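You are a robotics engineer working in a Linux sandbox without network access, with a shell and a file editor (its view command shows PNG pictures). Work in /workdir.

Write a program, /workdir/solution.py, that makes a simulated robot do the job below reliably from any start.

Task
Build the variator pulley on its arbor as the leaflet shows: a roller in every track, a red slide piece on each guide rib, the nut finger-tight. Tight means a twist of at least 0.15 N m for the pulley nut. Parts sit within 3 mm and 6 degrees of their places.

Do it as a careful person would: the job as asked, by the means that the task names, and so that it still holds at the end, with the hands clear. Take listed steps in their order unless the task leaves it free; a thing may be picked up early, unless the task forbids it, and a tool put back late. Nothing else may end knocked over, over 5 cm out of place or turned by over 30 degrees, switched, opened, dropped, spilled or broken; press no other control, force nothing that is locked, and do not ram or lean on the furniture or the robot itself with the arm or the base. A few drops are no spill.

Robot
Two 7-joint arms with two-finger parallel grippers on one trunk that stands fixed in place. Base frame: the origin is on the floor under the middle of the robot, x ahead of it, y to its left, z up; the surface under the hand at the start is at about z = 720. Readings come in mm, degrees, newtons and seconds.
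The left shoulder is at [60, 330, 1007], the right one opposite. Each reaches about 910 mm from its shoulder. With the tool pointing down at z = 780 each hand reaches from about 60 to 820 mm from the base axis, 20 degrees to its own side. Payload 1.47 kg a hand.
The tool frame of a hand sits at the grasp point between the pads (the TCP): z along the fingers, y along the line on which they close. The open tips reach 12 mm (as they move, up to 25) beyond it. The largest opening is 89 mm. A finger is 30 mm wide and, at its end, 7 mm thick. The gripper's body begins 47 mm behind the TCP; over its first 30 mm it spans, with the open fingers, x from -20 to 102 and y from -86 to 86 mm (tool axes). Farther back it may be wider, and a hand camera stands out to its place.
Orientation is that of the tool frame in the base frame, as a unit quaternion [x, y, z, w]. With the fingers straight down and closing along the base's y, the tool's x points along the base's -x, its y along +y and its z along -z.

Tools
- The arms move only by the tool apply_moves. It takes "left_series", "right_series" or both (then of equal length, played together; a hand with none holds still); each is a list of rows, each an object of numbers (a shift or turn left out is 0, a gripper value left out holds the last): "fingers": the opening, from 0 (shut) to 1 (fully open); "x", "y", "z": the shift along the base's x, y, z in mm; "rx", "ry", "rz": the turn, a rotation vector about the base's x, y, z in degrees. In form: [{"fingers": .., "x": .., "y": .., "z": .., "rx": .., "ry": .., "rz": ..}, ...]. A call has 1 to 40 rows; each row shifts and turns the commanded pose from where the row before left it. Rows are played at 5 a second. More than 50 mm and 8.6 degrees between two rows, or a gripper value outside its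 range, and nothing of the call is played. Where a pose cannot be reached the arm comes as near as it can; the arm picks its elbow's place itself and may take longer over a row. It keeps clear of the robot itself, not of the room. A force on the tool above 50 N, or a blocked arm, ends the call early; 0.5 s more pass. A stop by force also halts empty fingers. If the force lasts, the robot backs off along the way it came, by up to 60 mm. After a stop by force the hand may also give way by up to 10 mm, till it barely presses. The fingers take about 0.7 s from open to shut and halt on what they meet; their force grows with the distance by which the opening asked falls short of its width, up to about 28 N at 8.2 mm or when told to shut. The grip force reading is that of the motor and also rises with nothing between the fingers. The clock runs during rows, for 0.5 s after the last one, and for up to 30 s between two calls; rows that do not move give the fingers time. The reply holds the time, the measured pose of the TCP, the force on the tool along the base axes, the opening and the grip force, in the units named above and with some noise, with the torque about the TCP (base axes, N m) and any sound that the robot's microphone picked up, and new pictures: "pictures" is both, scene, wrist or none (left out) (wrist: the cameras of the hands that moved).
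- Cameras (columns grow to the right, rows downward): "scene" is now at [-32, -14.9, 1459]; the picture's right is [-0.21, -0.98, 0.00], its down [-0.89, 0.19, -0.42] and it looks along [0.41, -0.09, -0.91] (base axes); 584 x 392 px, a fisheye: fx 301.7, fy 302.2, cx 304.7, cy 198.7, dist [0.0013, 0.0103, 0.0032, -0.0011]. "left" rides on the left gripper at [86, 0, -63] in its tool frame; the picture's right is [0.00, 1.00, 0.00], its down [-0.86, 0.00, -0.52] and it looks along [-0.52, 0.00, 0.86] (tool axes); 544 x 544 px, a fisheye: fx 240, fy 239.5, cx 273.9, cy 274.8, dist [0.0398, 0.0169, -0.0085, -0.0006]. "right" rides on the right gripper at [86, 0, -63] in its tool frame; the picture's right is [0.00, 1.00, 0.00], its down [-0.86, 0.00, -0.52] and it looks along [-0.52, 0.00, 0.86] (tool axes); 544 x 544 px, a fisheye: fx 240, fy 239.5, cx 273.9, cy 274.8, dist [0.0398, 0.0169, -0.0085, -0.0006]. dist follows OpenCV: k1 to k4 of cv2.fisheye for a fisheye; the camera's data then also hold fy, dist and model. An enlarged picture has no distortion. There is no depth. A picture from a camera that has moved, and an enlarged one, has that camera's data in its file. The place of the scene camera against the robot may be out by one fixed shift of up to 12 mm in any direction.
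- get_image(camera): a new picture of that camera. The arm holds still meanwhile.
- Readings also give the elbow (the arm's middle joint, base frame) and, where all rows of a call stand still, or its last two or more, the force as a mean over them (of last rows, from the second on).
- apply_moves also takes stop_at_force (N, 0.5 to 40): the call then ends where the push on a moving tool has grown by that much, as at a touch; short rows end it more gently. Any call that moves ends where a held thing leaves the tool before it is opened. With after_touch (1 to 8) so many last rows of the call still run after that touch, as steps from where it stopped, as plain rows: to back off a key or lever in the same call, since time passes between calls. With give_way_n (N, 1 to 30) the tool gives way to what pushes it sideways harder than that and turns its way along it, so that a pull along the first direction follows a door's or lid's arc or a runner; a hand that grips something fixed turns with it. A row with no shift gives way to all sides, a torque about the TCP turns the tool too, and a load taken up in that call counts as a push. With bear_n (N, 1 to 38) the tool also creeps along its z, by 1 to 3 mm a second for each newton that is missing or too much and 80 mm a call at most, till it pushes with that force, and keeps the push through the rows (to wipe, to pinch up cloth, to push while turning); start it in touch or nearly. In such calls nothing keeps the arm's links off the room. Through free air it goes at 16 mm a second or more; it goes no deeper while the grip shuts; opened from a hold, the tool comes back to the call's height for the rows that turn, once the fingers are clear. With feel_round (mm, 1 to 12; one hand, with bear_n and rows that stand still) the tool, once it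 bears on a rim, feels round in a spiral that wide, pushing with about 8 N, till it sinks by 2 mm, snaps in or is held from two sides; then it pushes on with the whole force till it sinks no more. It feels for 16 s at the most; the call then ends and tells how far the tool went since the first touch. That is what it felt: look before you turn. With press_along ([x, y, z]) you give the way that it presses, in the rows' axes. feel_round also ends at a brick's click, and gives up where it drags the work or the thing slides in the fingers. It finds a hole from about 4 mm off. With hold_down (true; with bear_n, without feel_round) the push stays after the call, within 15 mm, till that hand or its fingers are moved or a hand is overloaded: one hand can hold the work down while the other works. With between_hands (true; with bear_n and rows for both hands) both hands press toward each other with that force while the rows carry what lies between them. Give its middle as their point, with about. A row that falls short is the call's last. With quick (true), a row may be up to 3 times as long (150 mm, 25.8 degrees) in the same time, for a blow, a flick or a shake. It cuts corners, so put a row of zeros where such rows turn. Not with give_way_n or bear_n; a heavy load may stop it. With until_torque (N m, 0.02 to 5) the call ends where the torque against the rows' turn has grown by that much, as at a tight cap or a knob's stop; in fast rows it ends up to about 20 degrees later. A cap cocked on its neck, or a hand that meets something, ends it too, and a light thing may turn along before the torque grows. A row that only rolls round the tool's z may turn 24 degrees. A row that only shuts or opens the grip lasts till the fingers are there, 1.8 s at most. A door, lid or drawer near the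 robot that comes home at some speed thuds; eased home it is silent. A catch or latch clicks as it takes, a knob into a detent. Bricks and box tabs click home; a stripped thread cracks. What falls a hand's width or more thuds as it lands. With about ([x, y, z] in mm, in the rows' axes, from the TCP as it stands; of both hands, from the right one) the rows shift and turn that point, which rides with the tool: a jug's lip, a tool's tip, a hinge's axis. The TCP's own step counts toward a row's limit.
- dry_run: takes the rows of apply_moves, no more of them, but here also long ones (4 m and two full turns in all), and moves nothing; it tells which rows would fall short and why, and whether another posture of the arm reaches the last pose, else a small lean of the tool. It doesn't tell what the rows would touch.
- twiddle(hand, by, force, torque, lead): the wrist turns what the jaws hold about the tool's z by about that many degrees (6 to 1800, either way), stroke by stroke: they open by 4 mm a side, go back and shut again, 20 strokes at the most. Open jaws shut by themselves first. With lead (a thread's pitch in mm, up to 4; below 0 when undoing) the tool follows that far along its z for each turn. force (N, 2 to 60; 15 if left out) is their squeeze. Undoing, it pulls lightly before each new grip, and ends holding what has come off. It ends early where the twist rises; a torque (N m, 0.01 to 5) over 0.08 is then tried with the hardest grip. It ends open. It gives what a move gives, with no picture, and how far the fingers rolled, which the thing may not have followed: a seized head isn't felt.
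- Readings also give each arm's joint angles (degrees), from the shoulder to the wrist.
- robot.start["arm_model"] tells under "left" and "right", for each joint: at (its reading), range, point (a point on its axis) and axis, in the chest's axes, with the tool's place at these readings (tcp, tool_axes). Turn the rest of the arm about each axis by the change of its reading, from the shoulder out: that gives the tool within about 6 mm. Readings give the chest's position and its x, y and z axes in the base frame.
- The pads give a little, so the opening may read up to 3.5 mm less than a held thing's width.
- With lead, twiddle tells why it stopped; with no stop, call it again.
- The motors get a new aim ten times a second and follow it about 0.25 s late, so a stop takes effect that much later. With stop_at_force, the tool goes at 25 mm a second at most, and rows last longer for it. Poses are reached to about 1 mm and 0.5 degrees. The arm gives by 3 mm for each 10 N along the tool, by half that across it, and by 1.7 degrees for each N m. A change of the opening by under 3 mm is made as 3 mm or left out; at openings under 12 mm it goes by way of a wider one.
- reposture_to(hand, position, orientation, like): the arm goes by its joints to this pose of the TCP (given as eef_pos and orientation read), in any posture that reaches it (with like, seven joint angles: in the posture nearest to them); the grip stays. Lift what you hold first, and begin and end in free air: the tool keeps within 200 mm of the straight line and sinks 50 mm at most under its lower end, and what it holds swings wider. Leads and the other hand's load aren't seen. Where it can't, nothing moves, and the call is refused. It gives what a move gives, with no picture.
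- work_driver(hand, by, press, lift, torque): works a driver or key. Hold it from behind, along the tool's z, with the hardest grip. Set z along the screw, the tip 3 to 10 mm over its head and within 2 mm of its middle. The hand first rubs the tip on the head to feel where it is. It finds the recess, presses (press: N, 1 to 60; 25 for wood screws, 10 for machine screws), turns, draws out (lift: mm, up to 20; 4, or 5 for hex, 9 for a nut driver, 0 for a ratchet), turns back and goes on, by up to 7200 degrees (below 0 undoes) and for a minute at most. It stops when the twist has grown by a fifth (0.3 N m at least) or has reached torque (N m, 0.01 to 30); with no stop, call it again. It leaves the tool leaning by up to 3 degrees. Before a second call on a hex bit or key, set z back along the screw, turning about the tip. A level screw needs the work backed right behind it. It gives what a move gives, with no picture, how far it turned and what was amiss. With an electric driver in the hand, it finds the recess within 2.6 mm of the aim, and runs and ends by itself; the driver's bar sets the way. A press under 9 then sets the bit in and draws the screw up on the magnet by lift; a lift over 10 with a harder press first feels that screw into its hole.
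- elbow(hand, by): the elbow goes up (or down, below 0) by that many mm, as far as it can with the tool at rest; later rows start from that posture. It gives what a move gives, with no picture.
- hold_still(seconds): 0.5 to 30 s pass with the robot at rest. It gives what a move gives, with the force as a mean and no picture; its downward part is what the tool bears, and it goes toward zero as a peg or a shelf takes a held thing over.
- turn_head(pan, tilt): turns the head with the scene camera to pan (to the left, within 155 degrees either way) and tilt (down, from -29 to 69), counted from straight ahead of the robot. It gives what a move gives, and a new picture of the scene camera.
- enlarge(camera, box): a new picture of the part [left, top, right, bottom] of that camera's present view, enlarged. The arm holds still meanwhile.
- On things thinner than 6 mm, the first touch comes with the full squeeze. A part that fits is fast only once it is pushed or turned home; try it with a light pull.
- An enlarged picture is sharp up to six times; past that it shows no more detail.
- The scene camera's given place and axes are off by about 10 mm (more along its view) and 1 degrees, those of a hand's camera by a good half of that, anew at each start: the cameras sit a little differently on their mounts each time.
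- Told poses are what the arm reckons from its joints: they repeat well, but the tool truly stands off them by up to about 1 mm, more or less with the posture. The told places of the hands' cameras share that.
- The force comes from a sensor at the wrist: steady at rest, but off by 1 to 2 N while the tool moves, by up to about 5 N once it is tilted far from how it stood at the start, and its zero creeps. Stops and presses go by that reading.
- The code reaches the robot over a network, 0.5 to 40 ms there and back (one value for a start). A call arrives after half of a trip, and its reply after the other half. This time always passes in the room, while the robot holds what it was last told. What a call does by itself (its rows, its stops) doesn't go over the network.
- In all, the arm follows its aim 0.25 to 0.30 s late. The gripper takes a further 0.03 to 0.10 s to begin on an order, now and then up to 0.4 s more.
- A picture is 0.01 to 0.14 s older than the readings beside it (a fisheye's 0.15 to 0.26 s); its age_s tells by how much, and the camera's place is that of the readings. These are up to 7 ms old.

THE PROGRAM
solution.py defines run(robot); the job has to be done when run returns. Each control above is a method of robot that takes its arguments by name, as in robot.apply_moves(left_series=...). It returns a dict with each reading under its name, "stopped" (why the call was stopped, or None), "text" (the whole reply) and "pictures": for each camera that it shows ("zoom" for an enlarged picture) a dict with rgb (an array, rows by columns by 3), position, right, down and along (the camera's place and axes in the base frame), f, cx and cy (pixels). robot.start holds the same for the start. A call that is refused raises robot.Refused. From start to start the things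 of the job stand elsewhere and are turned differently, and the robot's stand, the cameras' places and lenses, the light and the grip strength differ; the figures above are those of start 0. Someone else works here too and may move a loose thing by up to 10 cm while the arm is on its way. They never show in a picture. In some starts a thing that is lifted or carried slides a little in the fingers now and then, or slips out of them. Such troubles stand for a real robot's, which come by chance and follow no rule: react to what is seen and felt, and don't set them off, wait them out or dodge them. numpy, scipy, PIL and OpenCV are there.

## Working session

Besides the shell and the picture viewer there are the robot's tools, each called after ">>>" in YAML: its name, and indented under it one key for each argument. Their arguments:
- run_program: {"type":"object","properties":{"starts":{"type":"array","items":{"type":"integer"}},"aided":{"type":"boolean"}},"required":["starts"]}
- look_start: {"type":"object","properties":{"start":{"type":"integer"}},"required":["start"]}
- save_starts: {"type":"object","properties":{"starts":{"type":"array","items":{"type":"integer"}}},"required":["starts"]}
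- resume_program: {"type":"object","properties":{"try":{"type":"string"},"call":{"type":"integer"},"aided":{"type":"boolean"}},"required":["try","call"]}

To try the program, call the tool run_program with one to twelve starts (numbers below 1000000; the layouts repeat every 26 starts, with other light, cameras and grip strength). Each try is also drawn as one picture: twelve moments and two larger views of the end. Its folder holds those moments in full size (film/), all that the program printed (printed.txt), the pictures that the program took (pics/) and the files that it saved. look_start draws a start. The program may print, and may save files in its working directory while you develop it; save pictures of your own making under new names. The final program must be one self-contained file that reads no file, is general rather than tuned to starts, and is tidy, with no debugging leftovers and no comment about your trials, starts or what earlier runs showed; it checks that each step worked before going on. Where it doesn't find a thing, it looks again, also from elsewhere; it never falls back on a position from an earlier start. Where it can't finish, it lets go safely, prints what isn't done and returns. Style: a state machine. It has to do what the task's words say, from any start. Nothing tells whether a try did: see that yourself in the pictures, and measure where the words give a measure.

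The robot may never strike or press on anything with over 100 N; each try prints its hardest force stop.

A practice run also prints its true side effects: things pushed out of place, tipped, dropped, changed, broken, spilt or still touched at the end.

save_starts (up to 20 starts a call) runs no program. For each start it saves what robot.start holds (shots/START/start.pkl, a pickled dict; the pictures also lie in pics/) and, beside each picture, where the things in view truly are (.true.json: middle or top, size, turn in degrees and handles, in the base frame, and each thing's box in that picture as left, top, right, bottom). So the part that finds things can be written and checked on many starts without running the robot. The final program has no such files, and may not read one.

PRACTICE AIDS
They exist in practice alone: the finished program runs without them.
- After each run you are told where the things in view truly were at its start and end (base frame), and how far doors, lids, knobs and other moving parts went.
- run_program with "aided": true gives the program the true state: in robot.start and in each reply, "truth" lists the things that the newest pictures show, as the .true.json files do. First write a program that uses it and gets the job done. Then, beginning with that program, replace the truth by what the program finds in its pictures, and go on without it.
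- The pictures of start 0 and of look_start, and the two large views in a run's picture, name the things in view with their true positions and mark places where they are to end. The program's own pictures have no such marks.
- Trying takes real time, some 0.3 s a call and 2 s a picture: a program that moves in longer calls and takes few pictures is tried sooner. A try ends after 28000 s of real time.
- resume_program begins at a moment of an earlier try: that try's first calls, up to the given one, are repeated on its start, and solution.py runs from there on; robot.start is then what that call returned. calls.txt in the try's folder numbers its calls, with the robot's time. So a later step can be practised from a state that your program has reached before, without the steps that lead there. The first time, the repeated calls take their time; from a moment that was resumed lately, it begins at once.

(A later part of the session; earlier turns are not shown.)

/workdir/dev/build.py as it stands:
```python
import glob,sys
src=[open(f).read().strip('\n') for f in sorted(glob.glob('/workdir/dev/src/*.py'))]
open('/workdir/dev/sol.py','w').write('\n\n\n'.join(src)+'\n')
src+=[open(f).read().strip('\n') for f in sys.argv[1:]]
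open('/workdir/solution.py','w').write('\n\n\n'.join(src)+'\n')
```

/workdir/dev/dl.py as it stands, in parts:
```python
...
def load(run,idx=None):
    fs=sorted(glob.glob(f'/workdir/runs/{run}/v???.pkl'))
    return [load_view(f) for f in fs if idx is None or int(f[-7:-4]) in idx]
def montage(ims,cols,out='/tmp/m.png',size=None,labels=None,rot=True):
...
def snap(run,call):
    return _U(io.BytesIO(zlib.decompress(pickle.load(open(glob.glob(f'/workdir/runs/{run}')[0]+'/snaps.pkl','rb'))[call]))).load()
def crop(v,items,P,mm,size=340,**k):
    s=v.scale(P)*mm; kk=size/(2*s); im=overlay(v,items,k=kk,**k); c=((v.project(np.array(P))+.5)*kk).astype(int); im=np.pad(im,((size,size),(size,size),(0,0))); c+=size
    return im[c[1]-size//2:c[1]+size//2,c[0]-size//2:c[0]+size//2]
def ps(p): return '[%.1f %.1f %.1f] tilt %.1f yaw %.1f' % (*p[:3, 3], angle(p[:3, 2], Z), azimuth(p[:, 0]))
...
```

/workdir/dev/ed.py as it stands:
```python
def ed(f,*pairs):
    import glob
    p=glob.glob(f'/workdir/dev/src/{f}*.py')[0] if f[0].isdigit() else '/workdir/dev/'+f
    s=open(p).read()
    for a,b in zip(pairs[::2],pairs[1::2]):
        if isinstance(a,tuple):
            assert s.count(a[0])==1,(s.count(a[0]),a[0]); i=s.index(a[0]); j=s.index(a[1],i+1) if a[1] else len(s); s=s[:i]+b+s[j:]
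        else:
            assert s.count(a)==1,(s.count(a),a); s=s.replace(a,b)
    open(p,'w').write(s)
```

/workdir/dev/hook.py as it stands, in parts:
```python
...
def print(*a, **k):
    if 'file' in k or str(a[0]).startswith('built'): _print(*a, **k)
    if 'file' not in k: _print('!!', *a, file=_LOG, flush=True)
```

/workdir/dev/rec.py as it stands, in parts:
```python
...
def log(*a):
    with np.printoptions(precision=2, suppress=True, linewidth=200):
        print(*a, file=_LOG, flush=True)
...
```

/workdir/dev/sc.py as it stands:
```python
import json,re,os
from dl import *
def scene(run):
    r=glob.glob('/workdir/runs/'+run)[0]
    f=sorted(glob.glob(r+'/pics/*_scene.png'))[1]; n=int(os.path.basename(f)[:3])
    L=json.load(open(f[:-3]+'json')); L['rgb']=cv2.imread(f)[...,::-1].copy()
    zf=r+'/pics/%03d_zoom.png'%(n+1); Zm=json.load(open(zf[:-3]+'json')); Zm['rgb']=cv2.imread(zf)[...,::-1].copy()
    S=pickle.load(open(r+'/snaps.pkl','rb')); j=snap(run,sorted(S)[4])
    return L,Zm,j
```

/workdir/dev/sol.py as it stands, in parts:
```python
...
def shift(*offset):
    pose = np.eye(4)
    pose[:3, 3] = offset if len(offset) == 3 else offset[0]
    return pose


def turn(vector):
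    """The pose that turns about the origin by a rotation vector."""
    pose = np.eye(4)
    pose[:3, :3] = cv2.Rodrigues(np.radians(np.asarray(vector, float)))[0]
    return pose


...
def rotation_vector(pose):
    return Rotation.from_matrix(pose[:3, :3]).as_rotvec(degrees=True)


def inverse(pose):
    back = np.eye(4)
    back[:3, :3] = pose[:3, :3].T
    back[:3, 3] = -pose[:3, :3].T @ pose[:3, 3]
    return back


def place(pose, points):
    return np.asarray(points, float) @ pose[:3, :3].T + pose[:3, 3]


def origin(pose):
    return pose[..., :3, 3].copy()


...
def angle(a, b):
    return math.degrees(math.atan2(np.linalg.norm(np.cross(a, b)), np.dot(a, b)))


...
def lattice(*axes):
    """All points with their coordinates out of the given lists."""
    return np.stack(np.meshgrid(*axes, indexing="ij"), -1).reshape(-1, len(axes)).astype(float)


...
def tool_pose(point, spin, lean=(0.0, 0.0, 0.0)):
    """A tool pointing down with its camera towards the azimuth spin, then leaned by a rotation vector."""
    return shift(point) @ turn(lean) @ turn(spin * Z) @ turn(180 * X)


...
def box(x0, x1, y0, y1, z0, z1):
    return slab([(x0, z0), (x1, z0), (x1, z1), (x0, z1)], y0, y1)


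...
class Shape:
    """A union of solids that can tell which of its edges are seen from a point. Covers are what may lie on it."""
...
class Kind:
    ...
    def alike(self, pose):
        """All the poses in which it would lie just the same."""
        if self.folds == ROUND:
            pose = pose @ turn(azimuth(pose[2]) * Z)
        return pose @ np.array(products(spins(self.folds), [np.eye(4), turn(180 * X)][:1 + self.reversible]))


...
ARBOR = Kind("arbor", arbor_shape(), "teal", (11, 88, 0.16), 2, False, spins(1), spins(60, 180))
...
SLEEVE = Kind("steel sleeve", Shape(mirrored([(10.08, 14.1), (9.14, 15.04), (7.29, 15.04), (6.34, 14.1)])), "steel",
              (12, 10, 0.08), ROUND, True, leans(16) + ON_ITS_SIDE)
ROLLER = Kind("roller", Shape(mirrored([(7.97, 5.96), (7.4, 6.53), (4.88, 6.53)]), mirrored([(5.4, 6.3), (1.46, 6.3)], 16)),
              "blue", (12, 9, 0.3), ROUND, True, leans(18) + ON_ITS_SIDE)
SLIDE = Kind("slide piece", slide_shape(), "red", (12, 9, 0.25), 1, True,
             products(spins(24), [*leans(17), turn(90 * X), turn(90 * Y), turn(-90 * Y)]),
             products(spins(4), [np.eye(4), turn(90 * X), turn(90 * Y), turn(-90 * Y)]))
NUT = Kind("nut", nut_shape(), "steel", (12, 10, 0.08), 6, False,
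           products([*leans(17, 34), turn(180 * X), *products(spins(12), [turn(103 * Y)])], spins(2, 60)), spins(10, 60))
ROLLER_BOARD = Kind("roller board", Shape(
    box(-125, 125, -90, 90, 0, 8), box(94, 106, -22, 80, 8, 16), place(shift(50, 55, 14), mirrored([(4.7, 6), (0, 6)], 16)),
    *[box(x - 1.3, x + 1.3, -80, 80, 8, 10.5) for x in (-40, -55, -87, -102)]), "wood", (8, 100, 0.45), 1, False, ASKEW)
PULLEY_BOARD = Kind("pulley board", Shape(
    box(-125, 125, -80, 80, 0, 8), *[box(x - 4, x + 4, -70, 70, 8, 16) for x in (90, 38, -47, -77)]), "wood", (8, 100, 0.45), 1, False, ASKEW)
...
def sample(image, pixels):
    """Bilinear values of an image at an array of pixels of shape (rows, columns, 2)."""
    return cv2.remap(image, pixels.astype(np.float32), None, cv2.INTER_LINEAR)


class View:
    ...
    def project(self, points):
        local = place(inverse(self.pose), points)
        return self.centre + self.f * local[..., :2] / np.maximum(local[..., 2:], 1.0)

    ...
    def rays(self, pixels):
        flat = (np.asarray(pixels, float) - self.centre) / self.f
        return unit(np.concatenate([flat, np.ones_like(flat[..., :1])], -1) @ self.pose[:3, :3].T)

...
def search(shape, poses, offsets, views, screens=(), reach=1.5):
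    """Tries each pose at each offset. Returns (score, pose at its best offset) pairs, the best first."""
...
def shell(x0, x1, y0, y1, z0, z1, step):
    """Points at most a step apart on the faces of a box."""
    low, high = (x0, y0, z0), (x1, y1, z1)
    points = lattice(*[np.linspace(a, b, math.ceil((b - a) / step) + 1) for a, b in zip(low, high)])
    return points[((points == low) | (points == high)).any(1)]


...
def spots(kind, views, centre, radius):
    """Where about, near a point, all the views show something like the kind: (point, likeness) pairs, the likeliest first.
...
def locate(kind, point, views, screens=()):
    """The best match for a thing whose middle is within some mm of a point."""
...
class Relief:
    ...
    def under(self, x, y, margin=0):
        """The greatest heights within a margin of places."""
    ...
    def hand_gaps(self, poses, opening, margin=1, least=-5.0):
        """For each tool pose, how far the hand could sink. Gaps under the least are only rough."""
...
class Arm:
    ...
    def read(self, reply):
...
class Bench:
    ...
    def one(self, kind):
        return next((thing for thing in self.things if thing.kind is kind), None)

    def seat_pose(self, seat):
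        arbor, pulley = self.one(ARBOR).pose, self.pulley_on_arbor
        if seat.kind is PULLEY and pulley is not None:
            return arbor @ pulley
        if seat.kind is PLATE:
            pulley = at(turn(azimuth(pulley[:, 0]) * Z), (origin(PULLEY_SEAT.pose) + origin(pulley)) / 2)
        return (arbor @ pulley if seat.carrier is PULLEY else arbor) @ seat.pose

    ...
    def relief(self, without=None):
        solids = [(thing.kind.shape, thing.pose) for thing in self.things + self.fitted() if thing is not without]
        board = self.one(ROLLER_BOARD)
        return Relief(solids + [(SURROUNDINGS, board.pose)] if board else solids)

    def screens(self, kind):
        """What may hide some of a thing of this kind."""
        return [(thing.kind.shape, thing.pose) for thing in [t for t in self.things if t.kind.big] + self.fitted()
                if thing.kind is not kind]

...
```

View /tmp/m.png

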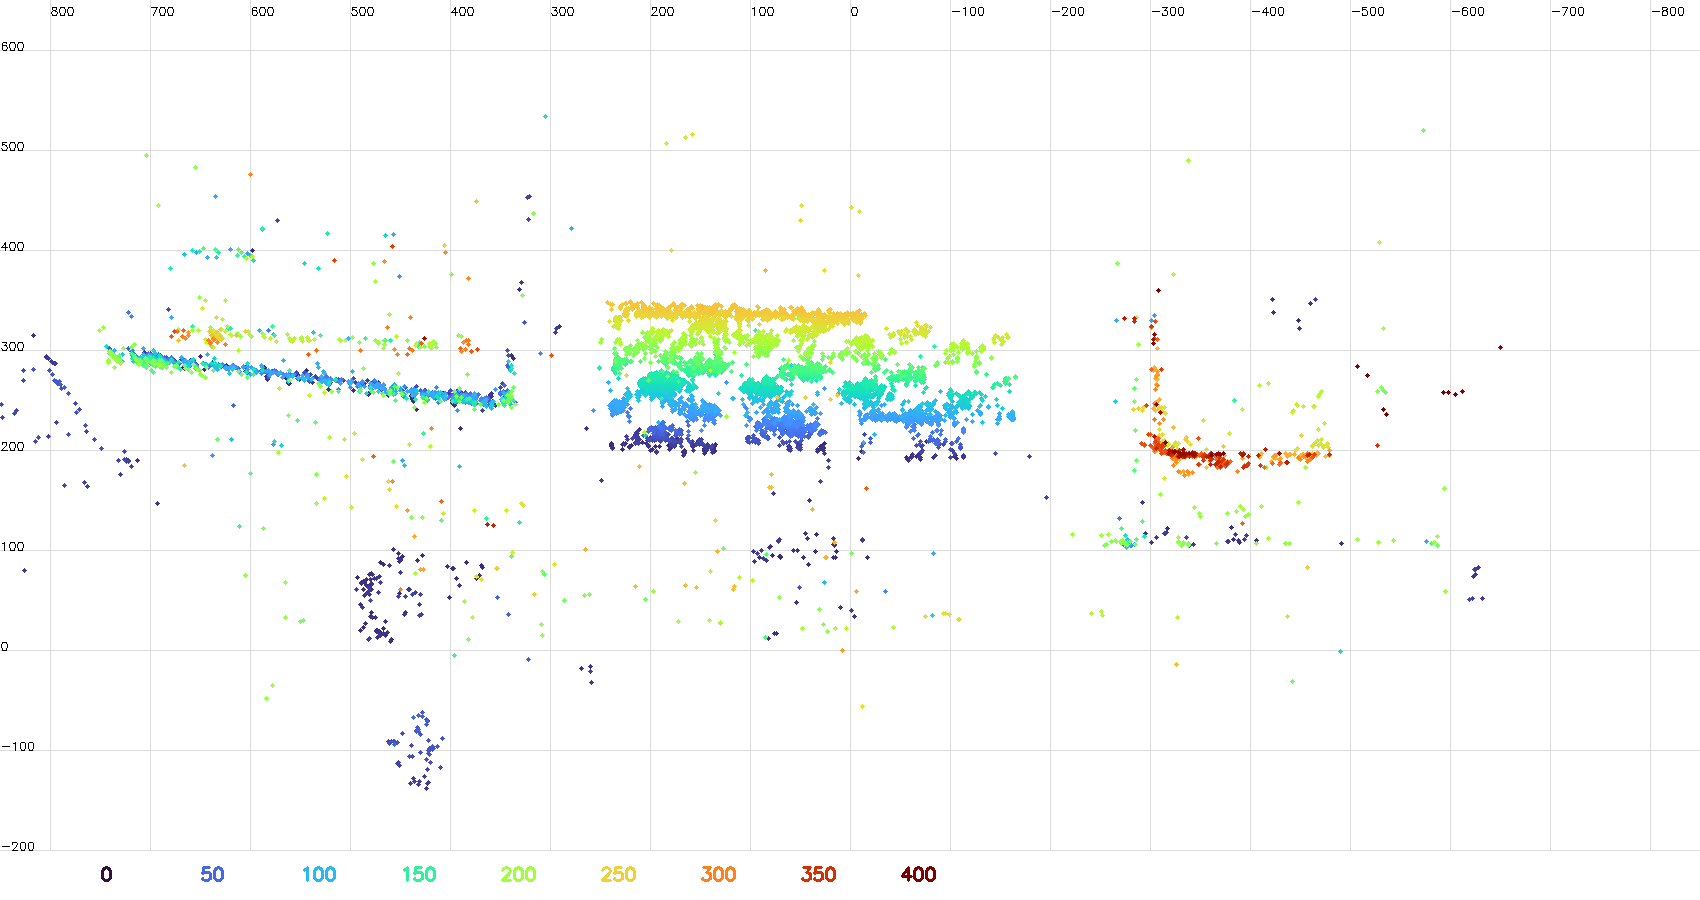

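```bash
cd /workdir && head -c 400 shots/1/pics/000_scene.true.json; echo; dev/py <<'E'
import json,re
seen={}
for r in sorted(glob.glob('/workdir/runs/0[23]*/log.txt')):
    s=int(re.search(r'start(\d+)',r).group(1))%26
    m=[x for x in re.findall(r'locate roller board \[.*?\] \[(\S+) (\S+) \S+\] tilt \S+ yaw (\S+) score (\S+)',open(r).read()) if float(x[3])>0.35]
    if m: seen[s]=[float(x) for x in m[0]]
for s,(x,y,yaw,_) in sorted(seen.items()):
    b=shift(x,y,720)@turn(yaw*Z); T={}
    for f in glob.glob(f'/workdir/shots/{s}/pics/*.true.json'):
        d=json.load(open(f)); d=d if isinstance(d,list) else d.get('things',d)
        for t in d:
            if t['name'] in('cover bolt','oil plug'):
                p=[v for k,v in t.items() if k.startswith(('middle','top'))][0]
                T.setdefault(t['name'][:3],set()).add(tuple(place(inverse(b),p).round().astype(int).tolist()))
    print(s,yaw,{k:sorted(v,key=lambda p:-p[1])[:1] for k,v in sorted(T.items())})
E
```

```text
{"time_s": 0.0, "things": [{"name": "pulley arbor", "centre": [655.0, 135.0, 769.0], "size": [130.0, 140.0, 98.0], "yaw": -116.0, "tilt": 0, "foot_top_z": [720.0, 818.0], "box": [349, 201, 405, 247]}, {"name": "pulley washer", "centre": [757.0, -34.0, 737.0], "size": [26.0, 26.0, 2.0], "yaw": -96.0, "tilt": 0, "foot_top_z": [736.0, 738.0]}, {"name": "pulley washer", "centre": [751.0, -89.0, 737.0]
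0 -11.7 {}
1 -6.5 {}
2 -10.5 {}
3 6.5 {}
4 -5.6 {}
5 -11.9 {}
6 -11.3 {}
7 -13.2 {}
8 6.0 {}
9 -7.4 {}
10 1.1 {}
11 -1.3 {}
12 -5.4 {}
13 10.6 {}
14 -5.9 {}
15 1.8 {}
16 2.7 {}
18 -2.4 {}
22 8.1 {}Traceback (most recent call last):
  File "<string>", line 14, in <module>
    p=[v for k,v in t.items() if k.startswith(('middle','top'))][0]
      ~~~~~~~~~~~~~~~~~~~~~~~~~~~~~~~~~~~~~~~~~~~~~~~~~~~~~~~~~~^^^
IndexError: list index out of range
```

```bash
cd /workdir && dev/py <<'E'
# jitter of the room against the board: rectify the head's zoom onto the table in the board frame, after correcting by the board itself
from sc import *
ims=[];lab=[]
for run in ['030_start%d'%s for s in (105,107,108,110,111,112,113,114,117,118,119,120)]:
    v=[x for x in load(run,range(1,7)) if x.arm=='head'][0]
    S=pickle.load(open(f'/workdir/runs/{run}/snaps.pkl','rb')); j=snap(run,sorted(S)[3]); b=j.bench.one(ROLLER_BOARD).pose
    t=locate(ROLLER_BOARD,origin(b),[v]); d=origin(t.pose)-origin(b)
    print(run,d.round(),round(t.score,2),ps(inverse(b)@j.bench.one(PULLEY_BOARD).pose))
    bb=shift(d*[1,1,0])@b
    P=lattice(np.arange(260,-20,-1.),np.arange(120,-400,-1.),[0]).reshape(280,520,3)
    im=sample(v.rgb,v.project(place(bb,P)))
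    for x in (125,180): cv2.line(im,(0,260-x),(520,260-x),(0,255,0))
    for y in (-90,-180,-280): cv2.line(im,(120-y,0),(120-y,280),(0,255,0))
    ims.append(im);lab.append(run[-3:])
montage(ims,3,rot=False,labels=lab)
E
```

```text
030_start105 [22.  8. -0.] 0.13 [-12.8 431.6 -1.0] tilt 0.2 yaw 3.5
030_start107 [-41.   6.  -1.] 0.2 [20.6 423.2 -1.1] tilt 0.1 yaw -19.7
030_start108 [64.  2. -0.] 0.13 [-39.9 449.6 0.1] tilt 0.3 yaw -25.6
030_start110 [29. -2.  0.] 0.14 [-8.6 443.3 0.0] tilt 0.2 yaw -8.5
030_start111 [29.  5.  0.] 0.13 [14.7 468.1 0.5] tilt 0.2 yaw 23.2
030_start112 [15. 19.  1.] 0.12 [0.9 410.3 -0.3] tilt 0.1 yaw -0.1
030_start113 [  1. -19.  -0.] 0.23 [11.1 426.2 -1.1] tilt 0.2 yaw 1.3
030_start114 [-20.   0.  -1.] 0.13 [32.6 434.1 -1.9] tilt 0.1 yaw -17.5
030_start117 [-1.  9.  0.] 0.23 [0.2 408.5 -1.2] tilt 0.1 yaw 0.0
030_start118 [-1.  1.  0.] 0.1 [0.8 406.4 -0.4] tilt 0.2 yaw -7.4
030_start119 [-18.  -2.   0.] 0.12 [-21.1 406.1 -1.3] tilt 0.1 yaw -4.0
030_start120 [-17.   1.   0.] 0.12 [-0.0 424.3 -0.2] tilt 0.1 yaw 5.3
```

View /tmp/m.png

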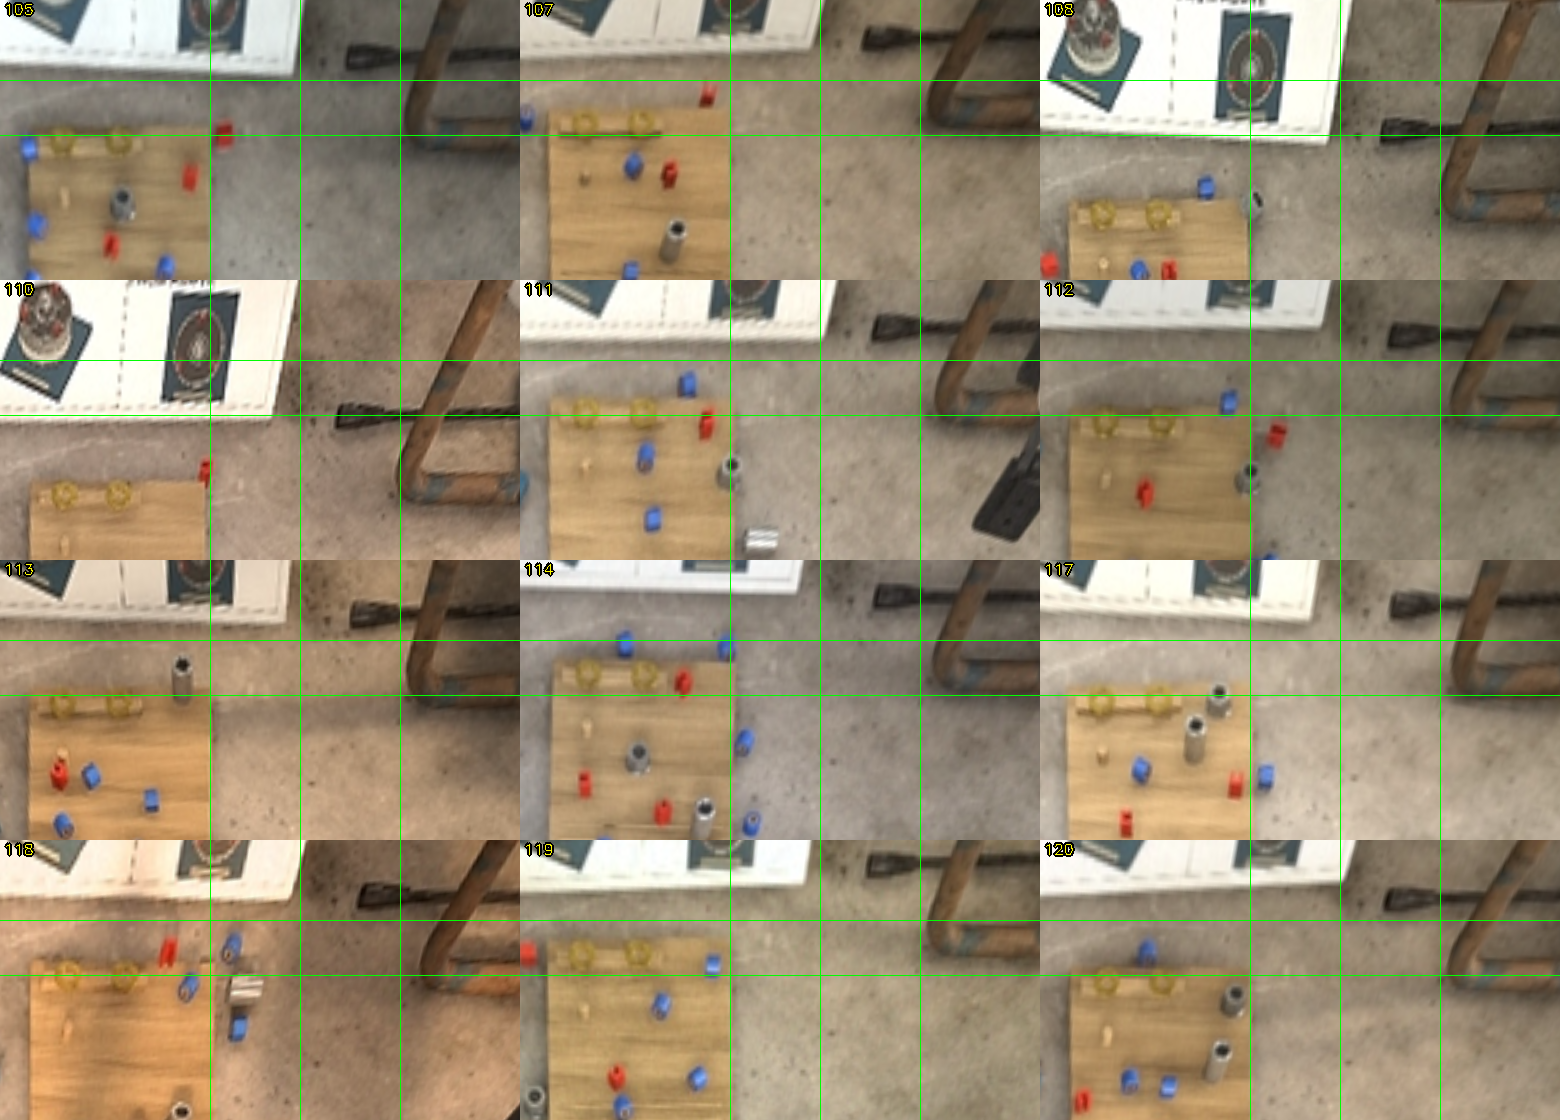

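```bash
cd /workdir/dev && cp -r src src_ctx5 && python3 - <<'E'
from ed import ed
ed('15', '''# The leaflet and the stored goods around the work place, in the frame of the roller board.
SURROUNDINGS = Shape(*[box(180 + 0.85 * z, 500, -200, 265, z, z + 6) for z in range(0, 240, 6)],
                     box(225, 500, 265, 800, 0, 350), box(100, 500, -800, -250, 0, 500))
''','''# In the frame of the roller board: the leaflet, the crates, the brush, the engine and its stand.
SURROUNDINGS = Shape(*[box(176 + 0.54 * z, 500, -200, 290, z, z + 6) for z in range(0, 300, 6)],
                     box(225, 500, 290, 800, 0, 350), box(130, 500, 680, 900, 0, 100),
                     box(110, 500, -800, -260, 0, 520), box(88, 500, -800, -203, 0, 212))
''')
ed('25','shell(-42, 42, -66, 66, -230, -77, 22 * coarse)','shell(-42, 42, -66, 66, -290, -77, 22 * coarse)')
E
python3 build.py && cd .. && dev/py <<'E'
j=snap('030_start105',45); b=j.bench.one(ROLLER_BOARD).pose
V=load('031_start105',[2,5,8,14,17,23]); ims=[]
for v in V:
    im=(255*(v.rgb/255.)**0.6).astype(np.uint8)
    for P in ([(88,-203,0),(88,-203,212),(88,-600,212)],[(88,-203,212),(300,-203,212)]):
        px=v.project(place(b,P)).astype(np.int32); cv2.polylines(im,[px],False,(0,255,0))
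    ims.append(im)
montage(ims,3,size=480,rot=False)
for run,call,p in (('030_start105',451,tool_pose((758.9,-214.5,861.8),-88)),('030_start111',80,tool_pose((664.4,-443.4,863.9),20))):
    print(snap(run,call).bench.relief().hand_gaps([p],30))
E
```

```text
[-27.87]
[-28.18]
```

View /tmp/m.png

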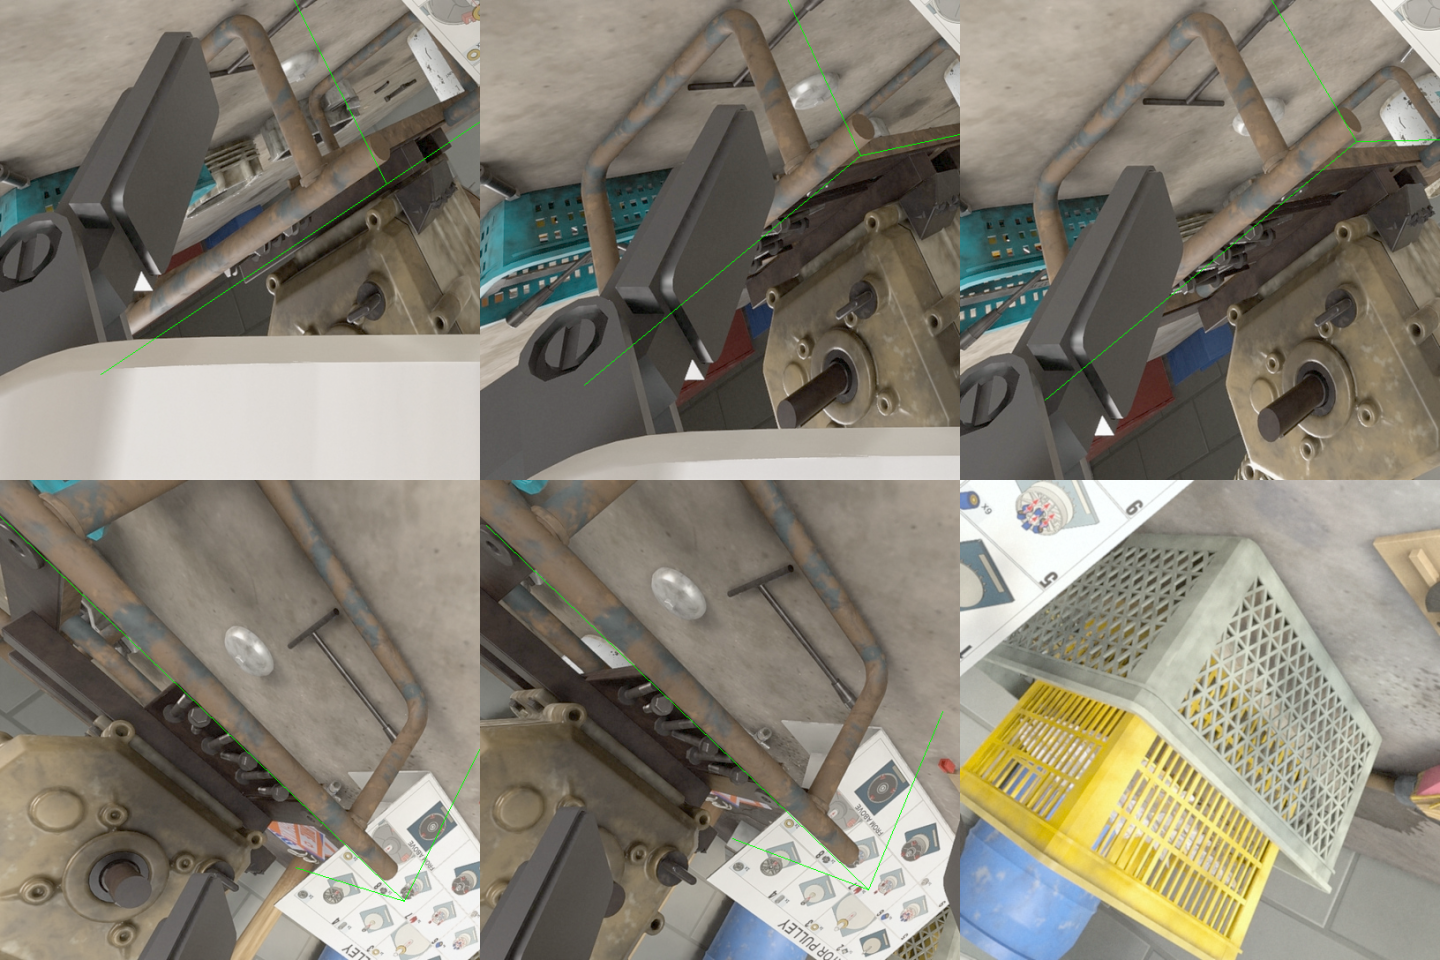

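```bash
cd /workdir
dev/lg 030_start120 325 375 | cut -c1-170 | head -50; dev/py <<'E'
j=snap('030_start105',45); b=j.bench.one(ROLLER_BOARD).pose
a,c=load('031_start105',[5,14])
for p,q in (((383,126),(392,392)),((310,415),(135,413))):
    r1=a.rays(np.array(p)*544/480); r2=c.rays(np.array(q)*544/480); o1,o2=origin(a.pose),origin(c.pose); n=np.cross(r1,r2)
    print(place(inverse(b),o1+r1*(np.cross(o2-o1,r2)@n)/(n@n)))
E
```

```text
 v72
locate roller [408. 3. 732.] [406.5 2.7 727.7] tilt 90.6 yaw 130.3 score 0.82
plan right roller w 13 seat pick [406.7 -0.8 754.7] spin 89 lean 0@179 put [605.2 72.1 813.1] spin 40 lean 0@130 part in tool [ 3.5 -0. 26.95]
== PICK roller 8 call 326 clock 485.5
== AIM roller 8 call 332 clock 497.6 v73
track arbor [585.3 54.7 718.2] tilt 0.1 yaw -19.2 d[0.11 -1.38 -1.09] r[0.1 -0.1 -0.0] score 0.58
track sliding pulley [585.0 54.7 761.8] tilt 0.1 yaw 69.9 d[0.28 -0.02 0.13] r[0.3 0.2 0.2] score 0.68 v74
in hand roller d [ 0.33 -0.09 0.17] r [-0.13 -2.5 0.01] score 0.44
track arbor [585.3 54.7 718.1] tilt 0.2 yaw -19.2 d[-0.05 0.00 -0.16] r[0.1 -0.2 0.0] score 0.58
track sliding pulley [585.0 54.6 761.8] tilt 0.1 yaw 69.9 d[-0.09 -0.06 0.16] r[0.1 -0.0 -0.1] score 0.66
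put True [604.1 70.3 812.0] spin 40 lean 1@53
== INSERT roller 8 call 336 clock 501.2
== CHECK roller 8 call 342 clock 509.8 v75 v76
track arbor [585.3 55.0 719.0] tilt 0.0 yaw -19.2 d[-0.03 0.21 0.90] r[-0.0 -0.0 0.0] score 0.59
track sliding pulley [585.1 55.1 762.3] tilt 0.3 yaw 71.2 d[0.21 0.16 -0.38] r[-0.1 -0.3 1.3] score 0.65
locate roller [603. 71. 778.] [603.8 72.2 779.8] tilt 80.9 yaw 125.6 score 0.42
sight roller [603.8 72.2 779.8] tilt 80.9 yaw 125.6 d[1.86 1.67 -0.58] r[-120.0 119.6 3.1] score 0.42 v77 v78
track arbor [585.3 55.0 718.9] tilt 0.1 yaw -19.1 d[0.02 0.03 -0.09] r[0.0 -0.1 0.0] score 0.51
track sliding pulley [584.8 54.9 761.9] tilt 0.1 yaw 71.2 d[-0.23 0.13 -0.29] r[0.2 0.3 0.0] score 0.56
sight roller [602.4 70.6 777.8] tilt 82.7 yaw 40.5 d[0.01 0.18 -0.20] r[-7.4 -0.8 1.7] score 0.44
!! check: the roller is 0.3 mm and 7 degrees off its place
== RECOVER roller 8 call 355 clock 525.2
== PLAN roller 8 call 356 clock 527.2 v79 v80
plan None
== NUDGE roller 8 call 362 clock 533.6 v81 v82
nudge [620.8 55.4 813.3] spin 29 lean 20@29 [610.7 75.0 813.3] spin 29 lean 20@29
== PLAN roller 8 call 374 clock 558.7
[ 114.46 -210.66  186.28]
[ 127.69 -400.    324.11]
```

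```bash
cd /workdir && grep -h "sight roller" runs/030_*/log.txt | awk '{print $NF}' | sort -n | tr '\n' ' '; echo; dev/lg 030_start120 374 420 | cut -c1-150 | head -14; dev/py <<'E'
j=snap('030_start120',355); t=j.bench.one(ROLLER)
V=load('030_start120',[75,76,77,78,81,82,83,84])
montage([crop(v,[(ROLLER.shape,t.pose)],t.middle,24,size=330,step=1) for v in V],4,labels=[v.n for v in V])
E
```

```text
0.40 0.40 0.42 0.43 0.43 0.44 0.45 0.45 0.46 0.47 0.48 0.48 0.48 0.48 0.48 0.48 0.48 0.49 0.49 0.49 0.52 0.52 0.53 0.55 0.56 0.57 0.58 0.59 0.59 0.59 0.59 0.59 0.60 0.60 0.61 0.61 0.62 0.62 0.63 0.63 0.63 0.63 0.63 0.63 0.64 0.64 0.64 0.65 0.65 0.65 0.65 0.66 0.66 0.67 0.67 0.68 0.68 0.69 0.69 0.70 0.70 0.71 0.71 0.72 0.72 0.72 0.74 0.75 0.75 0.75 0.76 0.76 0.77 0.79 0.80 0.87 0.93 

== PLAN roller 8 call 374 clock 558.7 v83 v84
plan None
== NUDGE roller 8 call 381 clock 568.3 v85 v86
locate roller [603. 72. 782.] [601.5 71.6 778.1] tilt 82.6 yaw 155.5 score 0.51
nudge [615.3 66.6 812.6] spin 139 lean 16@139 [597.4 79.3 812.6] spin 139 lean 16@139
== PLAN roller 8 call 393 clock 593.2 v87 v88
locate roller [601. 71. 778.] [601.1 73.2 778.3] tilt 82.0 yaw -151.4 score 0.46
plan None
== NUDGE roller 8 call 400 clock 601.4 v89 v90 v91 v92 v93 v94
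```

View /tmp/m.png

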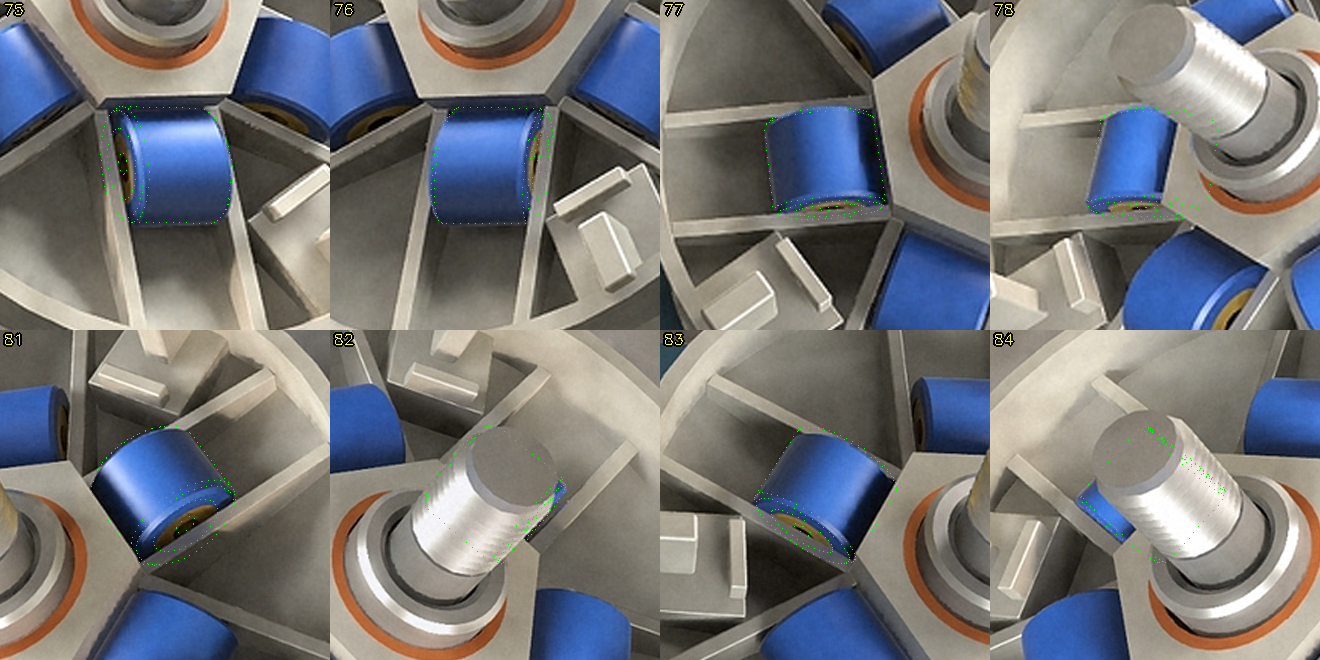

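```bash
cd /workdir && dev/py <<'E'
import re,collections
S=collections.defaultdict(list)
for r in sorted(glob.glob('/workdir/runs/030*/log.txt')):
    for m in re.finditer(r'sight (.*?) \[.*?\] tilt (\S+) yaw \S+ d\[(.*?)\] r\[(.*?)\] score (\S+)',open(r).read()):
        d=np.array(m[3].split(),float); R=turn(np.array(m[4].split(),float)); a=angle(R[:3,2],Z); a=min(a,180-a)
        if m[1]=='slide piece': a=min(np.linalg.norm(rotation_vector(p)) for p in SLIDE.alike(R))
        S[m[1]].append((np.linalg.norm(d),a,float(m[5])))
for k,v in S.items():
    v=np.array(v); print(k,len(v),'d',np.sort(v[:,0])[-5:],'a',np.sort(v[:,1])[-7:].round(1),'s',np.sort(v[:,2])[:4])
for r in sorted(glob.glob('/workdir/runs/030*/log.txt')):
    run=r.split('/')[-2]; txt=open(r).read(); out=[]
    for seat,kind in ((0,SLEEVE),(13,NUT)):
        m=re.search(r'== CHECK washer %d call (\d+).*\n\s+view (\d+).*\n\s+view (\d+)[\s\S]*?== CHOOSE .*? call (\d+)'%seat,txt)
        if not m: continue
        j=snap(run,int(m[4])); V=load(run,[int(m[2]),int(m[3])]); b=j.bench; c=place(b.one(ARBOR).pose,(0,0,60)); rel=b.relief()
        pts=[p for p,_ in spots(kind,V,c,60)[:4]]+[origin(b.seat_pose(j.seat))+7*Z]
        for p in pts:
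            p[2]=max(min(p[2],rel.under(*p[:2],8)+14),732)
            t=locate(kind,p,V,b.screens(kind)); out.append('%.2f'%t.score+('%s'%place(inverse(b.one(ARBOR).pose),t.middle).round() if t.score>0.3 else ''))
        out.append('|')
    print(run[-3:],*out)
E
```

```text
washer 22 d [0.88 0.9  0.98 0.98 1.56] a [3.7 3.7 3.8 3.8 4.  4.3 5.3] s [0.77 0.77 0.86 0.89]
steel sleeve 14 d [0.55 0.55 0.62 0.65 0.84] a [0.3 0.3 0.4 0.4 0.4 0.4 0.6] s [0.4  0.4  0.41 0.42]
sliding pulley 11 d [0.69 0.73 0.8  0.83 1.06] a [0.2 0.2 0.2 0.2 0.2 0.3 0.4] s [0.52 0.53 0.54 0.56]
roller 77 d [1.41 1.41 1.55 2.57 4.67] a [ 6.3  6.8  7.4  8.1  9.5 10.8 90. ] s [0.4  0.4  0.42 0.43]
slide piece 30 d [0.7  0.72 0.73 0.75 1.52] a [1.7 1.9 2.1 2.2 2.5 2.7 6.9] s [0.47 0.53 0.54 0.57]
ramp plate 9 d [0.67 0.71 0.74 0.81 0.94] a [0.6 0.6 1.1 1.3 1.7 1.9 2. ] s [0.56 0.63 0.64 0.65]
nut 27 d [7.86 7.94 7.97 7.98 7.99] a [1.  1.1 1.1 1.2 1.4 1.7 1.9] s [0.38 0.44 0.46 0.48]
105 0.10 |
107 0.29 0.13 0.11 | 0.19 0.41[ 28. -34.  52.] 0.33[-8. 38. 53.] 0.12 0.76[ 1. -0. 73.] |
108 0.13 0.10 | 0.14 0.00 0.18 |
110 0.07 0.11 | 0.17 0.14 |
111 0.14 0.09 | 0.46[ 12. -57.  11.] 0.00 0.18 |
112 0.09 | 0.18 0.17 |
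113 0.09 0.15 0.10 | 0.54[ 17. -61.   3.] 0.16 |
114 0.16 0.16 |
117 0.21 0.21 | 0.16 0.26 0.00 0.18 |
118 0.11 0.06 0.16 | 0.38[-42.   2.  59.] 0.00 0.18 |
119 0.32[-12. -47.  15.] 0.13 0.12 | 0.22 0.17 |
120 0.12 0.33[ 10. -60.   5.] 0.14 |
```

```bash
cd /workdir && sed -n 90,190p dev/src/20_view.py; dev/sm 030 | cut -c1-150 | grep -v "^105" | head -60
```

```text
        return self.cache[reach]


def in_sight(points, view, screens):
    """Which points a view shows. screens are the (shape, pose) pairs that may be in the way."""
    seen = view.inside(view.project(points), 3)
    for screen, pose in [*screens, *hand_screens(view)]:
        back = inverse(pose)
        seen[seen] = ~screen.hides(place(back, origin(view.pose)), place(back, points[seen]))
    return seen


def visible_edges(shape, pose, view, screens, step):
    """Edge points of the shape that the view shows (shape frame), their pixels and pixel normals."""
    points, directions = shape.edges(place(inverse(pose), origin(view.pose)), step)
    world = place(pose, points)
    pixels, seen = view.project(world), in_sight(world, view, screens)
    along = view.project(world + 0.1 * directions @ pose[:3, :3].T) - pixels
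    seen &= np.linalg.norm(along, axis=1) > 0.025 * view.scale(origin(pose))
    return points[seen], pixels[seen], unit(along[seen, ::-1] * [1, -1])


def edge_peaks(view, pixels, normals, reach, blur, keep=4):
    """Offsets and strengths (0 to 1) of the strongest edges within reach along each normal."""
    spacing = max(0.5, blur / 2)
    count = math.ceil(reach / spacing) + 1
    offsets = np.arange(-count, count + 1) * spacing
    across, aligned = view.contrast(pixels, normals, offsets, blur)
    before, here, after = across[:, :-2], across[:, 1:-1], across[:, 2:]
    strength = np.where((here > before) & (here >= after), aligned[:, 1:-1] ** 2, 0)
    strength = strength / (strength + 12)
    found = offsets[1:-1] + spacing * np.clip(0.5 * (before - after) / np.minimum(before - 2 * here + after, -1e-6), -1, 1)
    best = np.argsort(-strength, 1)[:, :keep]
    return np.take_along_axis(found, best, 1), np.take_along_axis(strength, best, 1)


def soft_match(offsets, strengths, moved, sigma):
    """For edge points moved along their normals: how far the likeliest edges lie, and how sure that is."""
    gaps = offsets - moved[:, None]
    weights = strengths * np.exp(-0.5 * (gaps / sigma) ** 2)
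    total = weights.sum(1)
    return (weights * gaps).sum(1) / (total + 1e-9), total / (total + 0.3), weights.max(1)


def fit(shape, pose, views, screens=(), reach=3.0, loose=(5, 5, 5, 20, 20, 20), points=260):
    """Fits the shape's edges to the pictures. Returns the pose, and the share of edges found in the worst direction.

    reach is how far the edges may lie from where they are expected, and loose how far the pose may
    be off, along and about the base axes.
    """
    start, stiffness = pose, 1 / np.square(np.maximum(loose, 1e-3))
    step = max(0.7, 14 * shape.radius / points)
    while True:
        lines, middle = [], origin(pose)
        for view in views:
            scale = view.scale(middle)
            fine = max(1.5 / scale, 0.2)
            sigma = max(reach / 2, fine) * scale
            local, pixels, normals = visible_edges(shape, pose, view, screens, step)
            if len(local) > 5:
                blur = 1.3 if sigma < 6 else 2.6
                lines.append((view, scale, sigma, local, pixels, normals,
                              *edge_peaks(view, pixels, normals, 2.5 * sigma, blur)))
        if not lines:
            return pose, 0.0
        for narrow in (1.0, 1.0, 0.8, 0.65):
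            drift = np.r_[origin(pose) - origin(start), rotation_vector(pose @ inverse(start))]
            matrix, pull, found, wanted = np.diag(stiffness), -stiffness * drift, np.zeros((2, 2)), np.eye(2)
            for view, scale, sigma, local, pixels, normals, offsets, strengths in lines:
                world = place(pose, local)
                now = view.project(world)
                gap, sure, best = soft_match(offsets, strengths, ((now - pixels) * normals).sum(1), sigma * narrow)
                depth = (world - origin(view.pose)) @ view.pose[:3, 2]
                slope = np.c_[view.f * normals, -((now - view.centre) * normals).sum(1)] @ view.pose[:3, :3].T
                slope /= depth[:, None]
                rows = np.c_[slope, np.radians(np.cross(world - origin(pose), slope))]
                weighted = rows * (sure / (2 * sigma) ** 2)[:, None]
                matrix, pull = matrix + weighted.T @ rows, pull + weighted.T @ gap
                found, wanted = found + (normals.T * best) @ normals, wanted + normals.T @ normals
            change = np.linalg.solve(matrix, pull)
            pose = shift(change[:3]) @ turn_about(origin(pose), change[3:]) @ pose
        if reach < 0.3:
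            return pose, float(np.linalg.eigvals(np.linalg.solve(wanted, found)).real.min())
        reach *= 0.55


def search(shape, poses, offsets, views, screens=(), reach=1.5):
    """Tries each pose at each offset. Returns (score, pose at its best offset) pairs, the best first."""
    found = []
    for pose in poses:
        total, count = np.zeros(len(offsets)), 5
        for view in views:
            points, _, normals = visible_edges(shape, pose, view, screens, shape.radius / 6)
            pixels = view.project(place(pose, points) + offsets[:, None])
            inside = view.inside(pixels)
            column, row = np.moveaxis((pixels * inside[..., None] + 0.5).astype(int), -1, 0)
            layer = np.round(np.arctan2(normals[:, 1], normals[:, 0]) * 8 / math.pi).astype(int) % 8
            nearness = view.nearness(reach * view.scale(origin(poses[0])))
            total, count = total + (nearness[layer, row, column] * inside).sum(1, float), count + len(points)
        found.append((total.max() / count, shift(offsets[total.argmax()]) @ pose))
    return sorted(found, key=lambda pair: -pair[0])
030_start105 RECOVER slide piece 11 call 531 clock 849.8 real 1158
    451 seat 11 pick:  in row 4 (right hand): the force on the tool passed its limit at 65 N (the readings are 
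    467 seat 11 pick:  in row 2 (right hand): the force on the tool passed its limit at 72 N (the readings are 
    483 seat 11 pick:  in row 2 (right hand): the force on the tool passed its limit at 76 N (the readings are 
    499 seat 11 pick:  in row 3 (right hand): the force on the tool passed its limit at 92 N (the readings are 
    520 seat 11 pick:  in row 3 (right hand): the arm was blocked (hand on something outside)
    528 seat 11 recover: the right arm stopped: it fell short
030_start107 WITHDRAW None call 684 clock 1223.4 real 1862
030_start108 WITHDRAW None call 655 clock 1118.2 real 1758
    167 seat 3 check: the roller is 1.4 mm and 7 degrees off its place
    257 seat 6 aim:  in row 9 (left hand): the held thing left the tool
030_start110 WITHDRAW None call 760 clock 1189.1 real 1836
    258 seat 6 pick: the fingers stand 0.0 mm apart instead of 13
030_start111 WITHDRAW None call 598 clock 1011.5 real 1565
    80 seat 1 plan:  in row 4 (right hand): the force on the tool passed its limit at 50 N (the readings are 
    186 seat 4 pick: the fingers stand 0.0 mm apart instead of 13
    442 seat 11 pick: a finger met something on the way down
030_start112 WITHDRAW None call 624 clock 1105.9 real 1700
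030_start113 WITHDRAW None call 626 clock 1112.7 real 1785
030_start114 RECOVER sliding pulley 2 call 398 clock 571.7 real 662
    120 seat 2 aim: the fingers stand 0.0 mm apart instead of 31.15
    129 seat 2 plan: no sliding pulley is to be found
    271 seat 2 plan: no sliding pulley is to be found
030_start117 WITHDRAW None call 661 clock 1080.5 real 1687
030_start118 WITHDRAW None call 653 clock 1118.6 real 1798
030_start119 WITHDRAW None call 602 clock 1026.4 real 1705
030_start120 RECOVER roller 8 call 574 clock 969.5 real 1154
    342 seat 8 check: the roller is 0.3 mm and 7 degrees off its place
    400 seat 8 nudge: no roller is to be found
```

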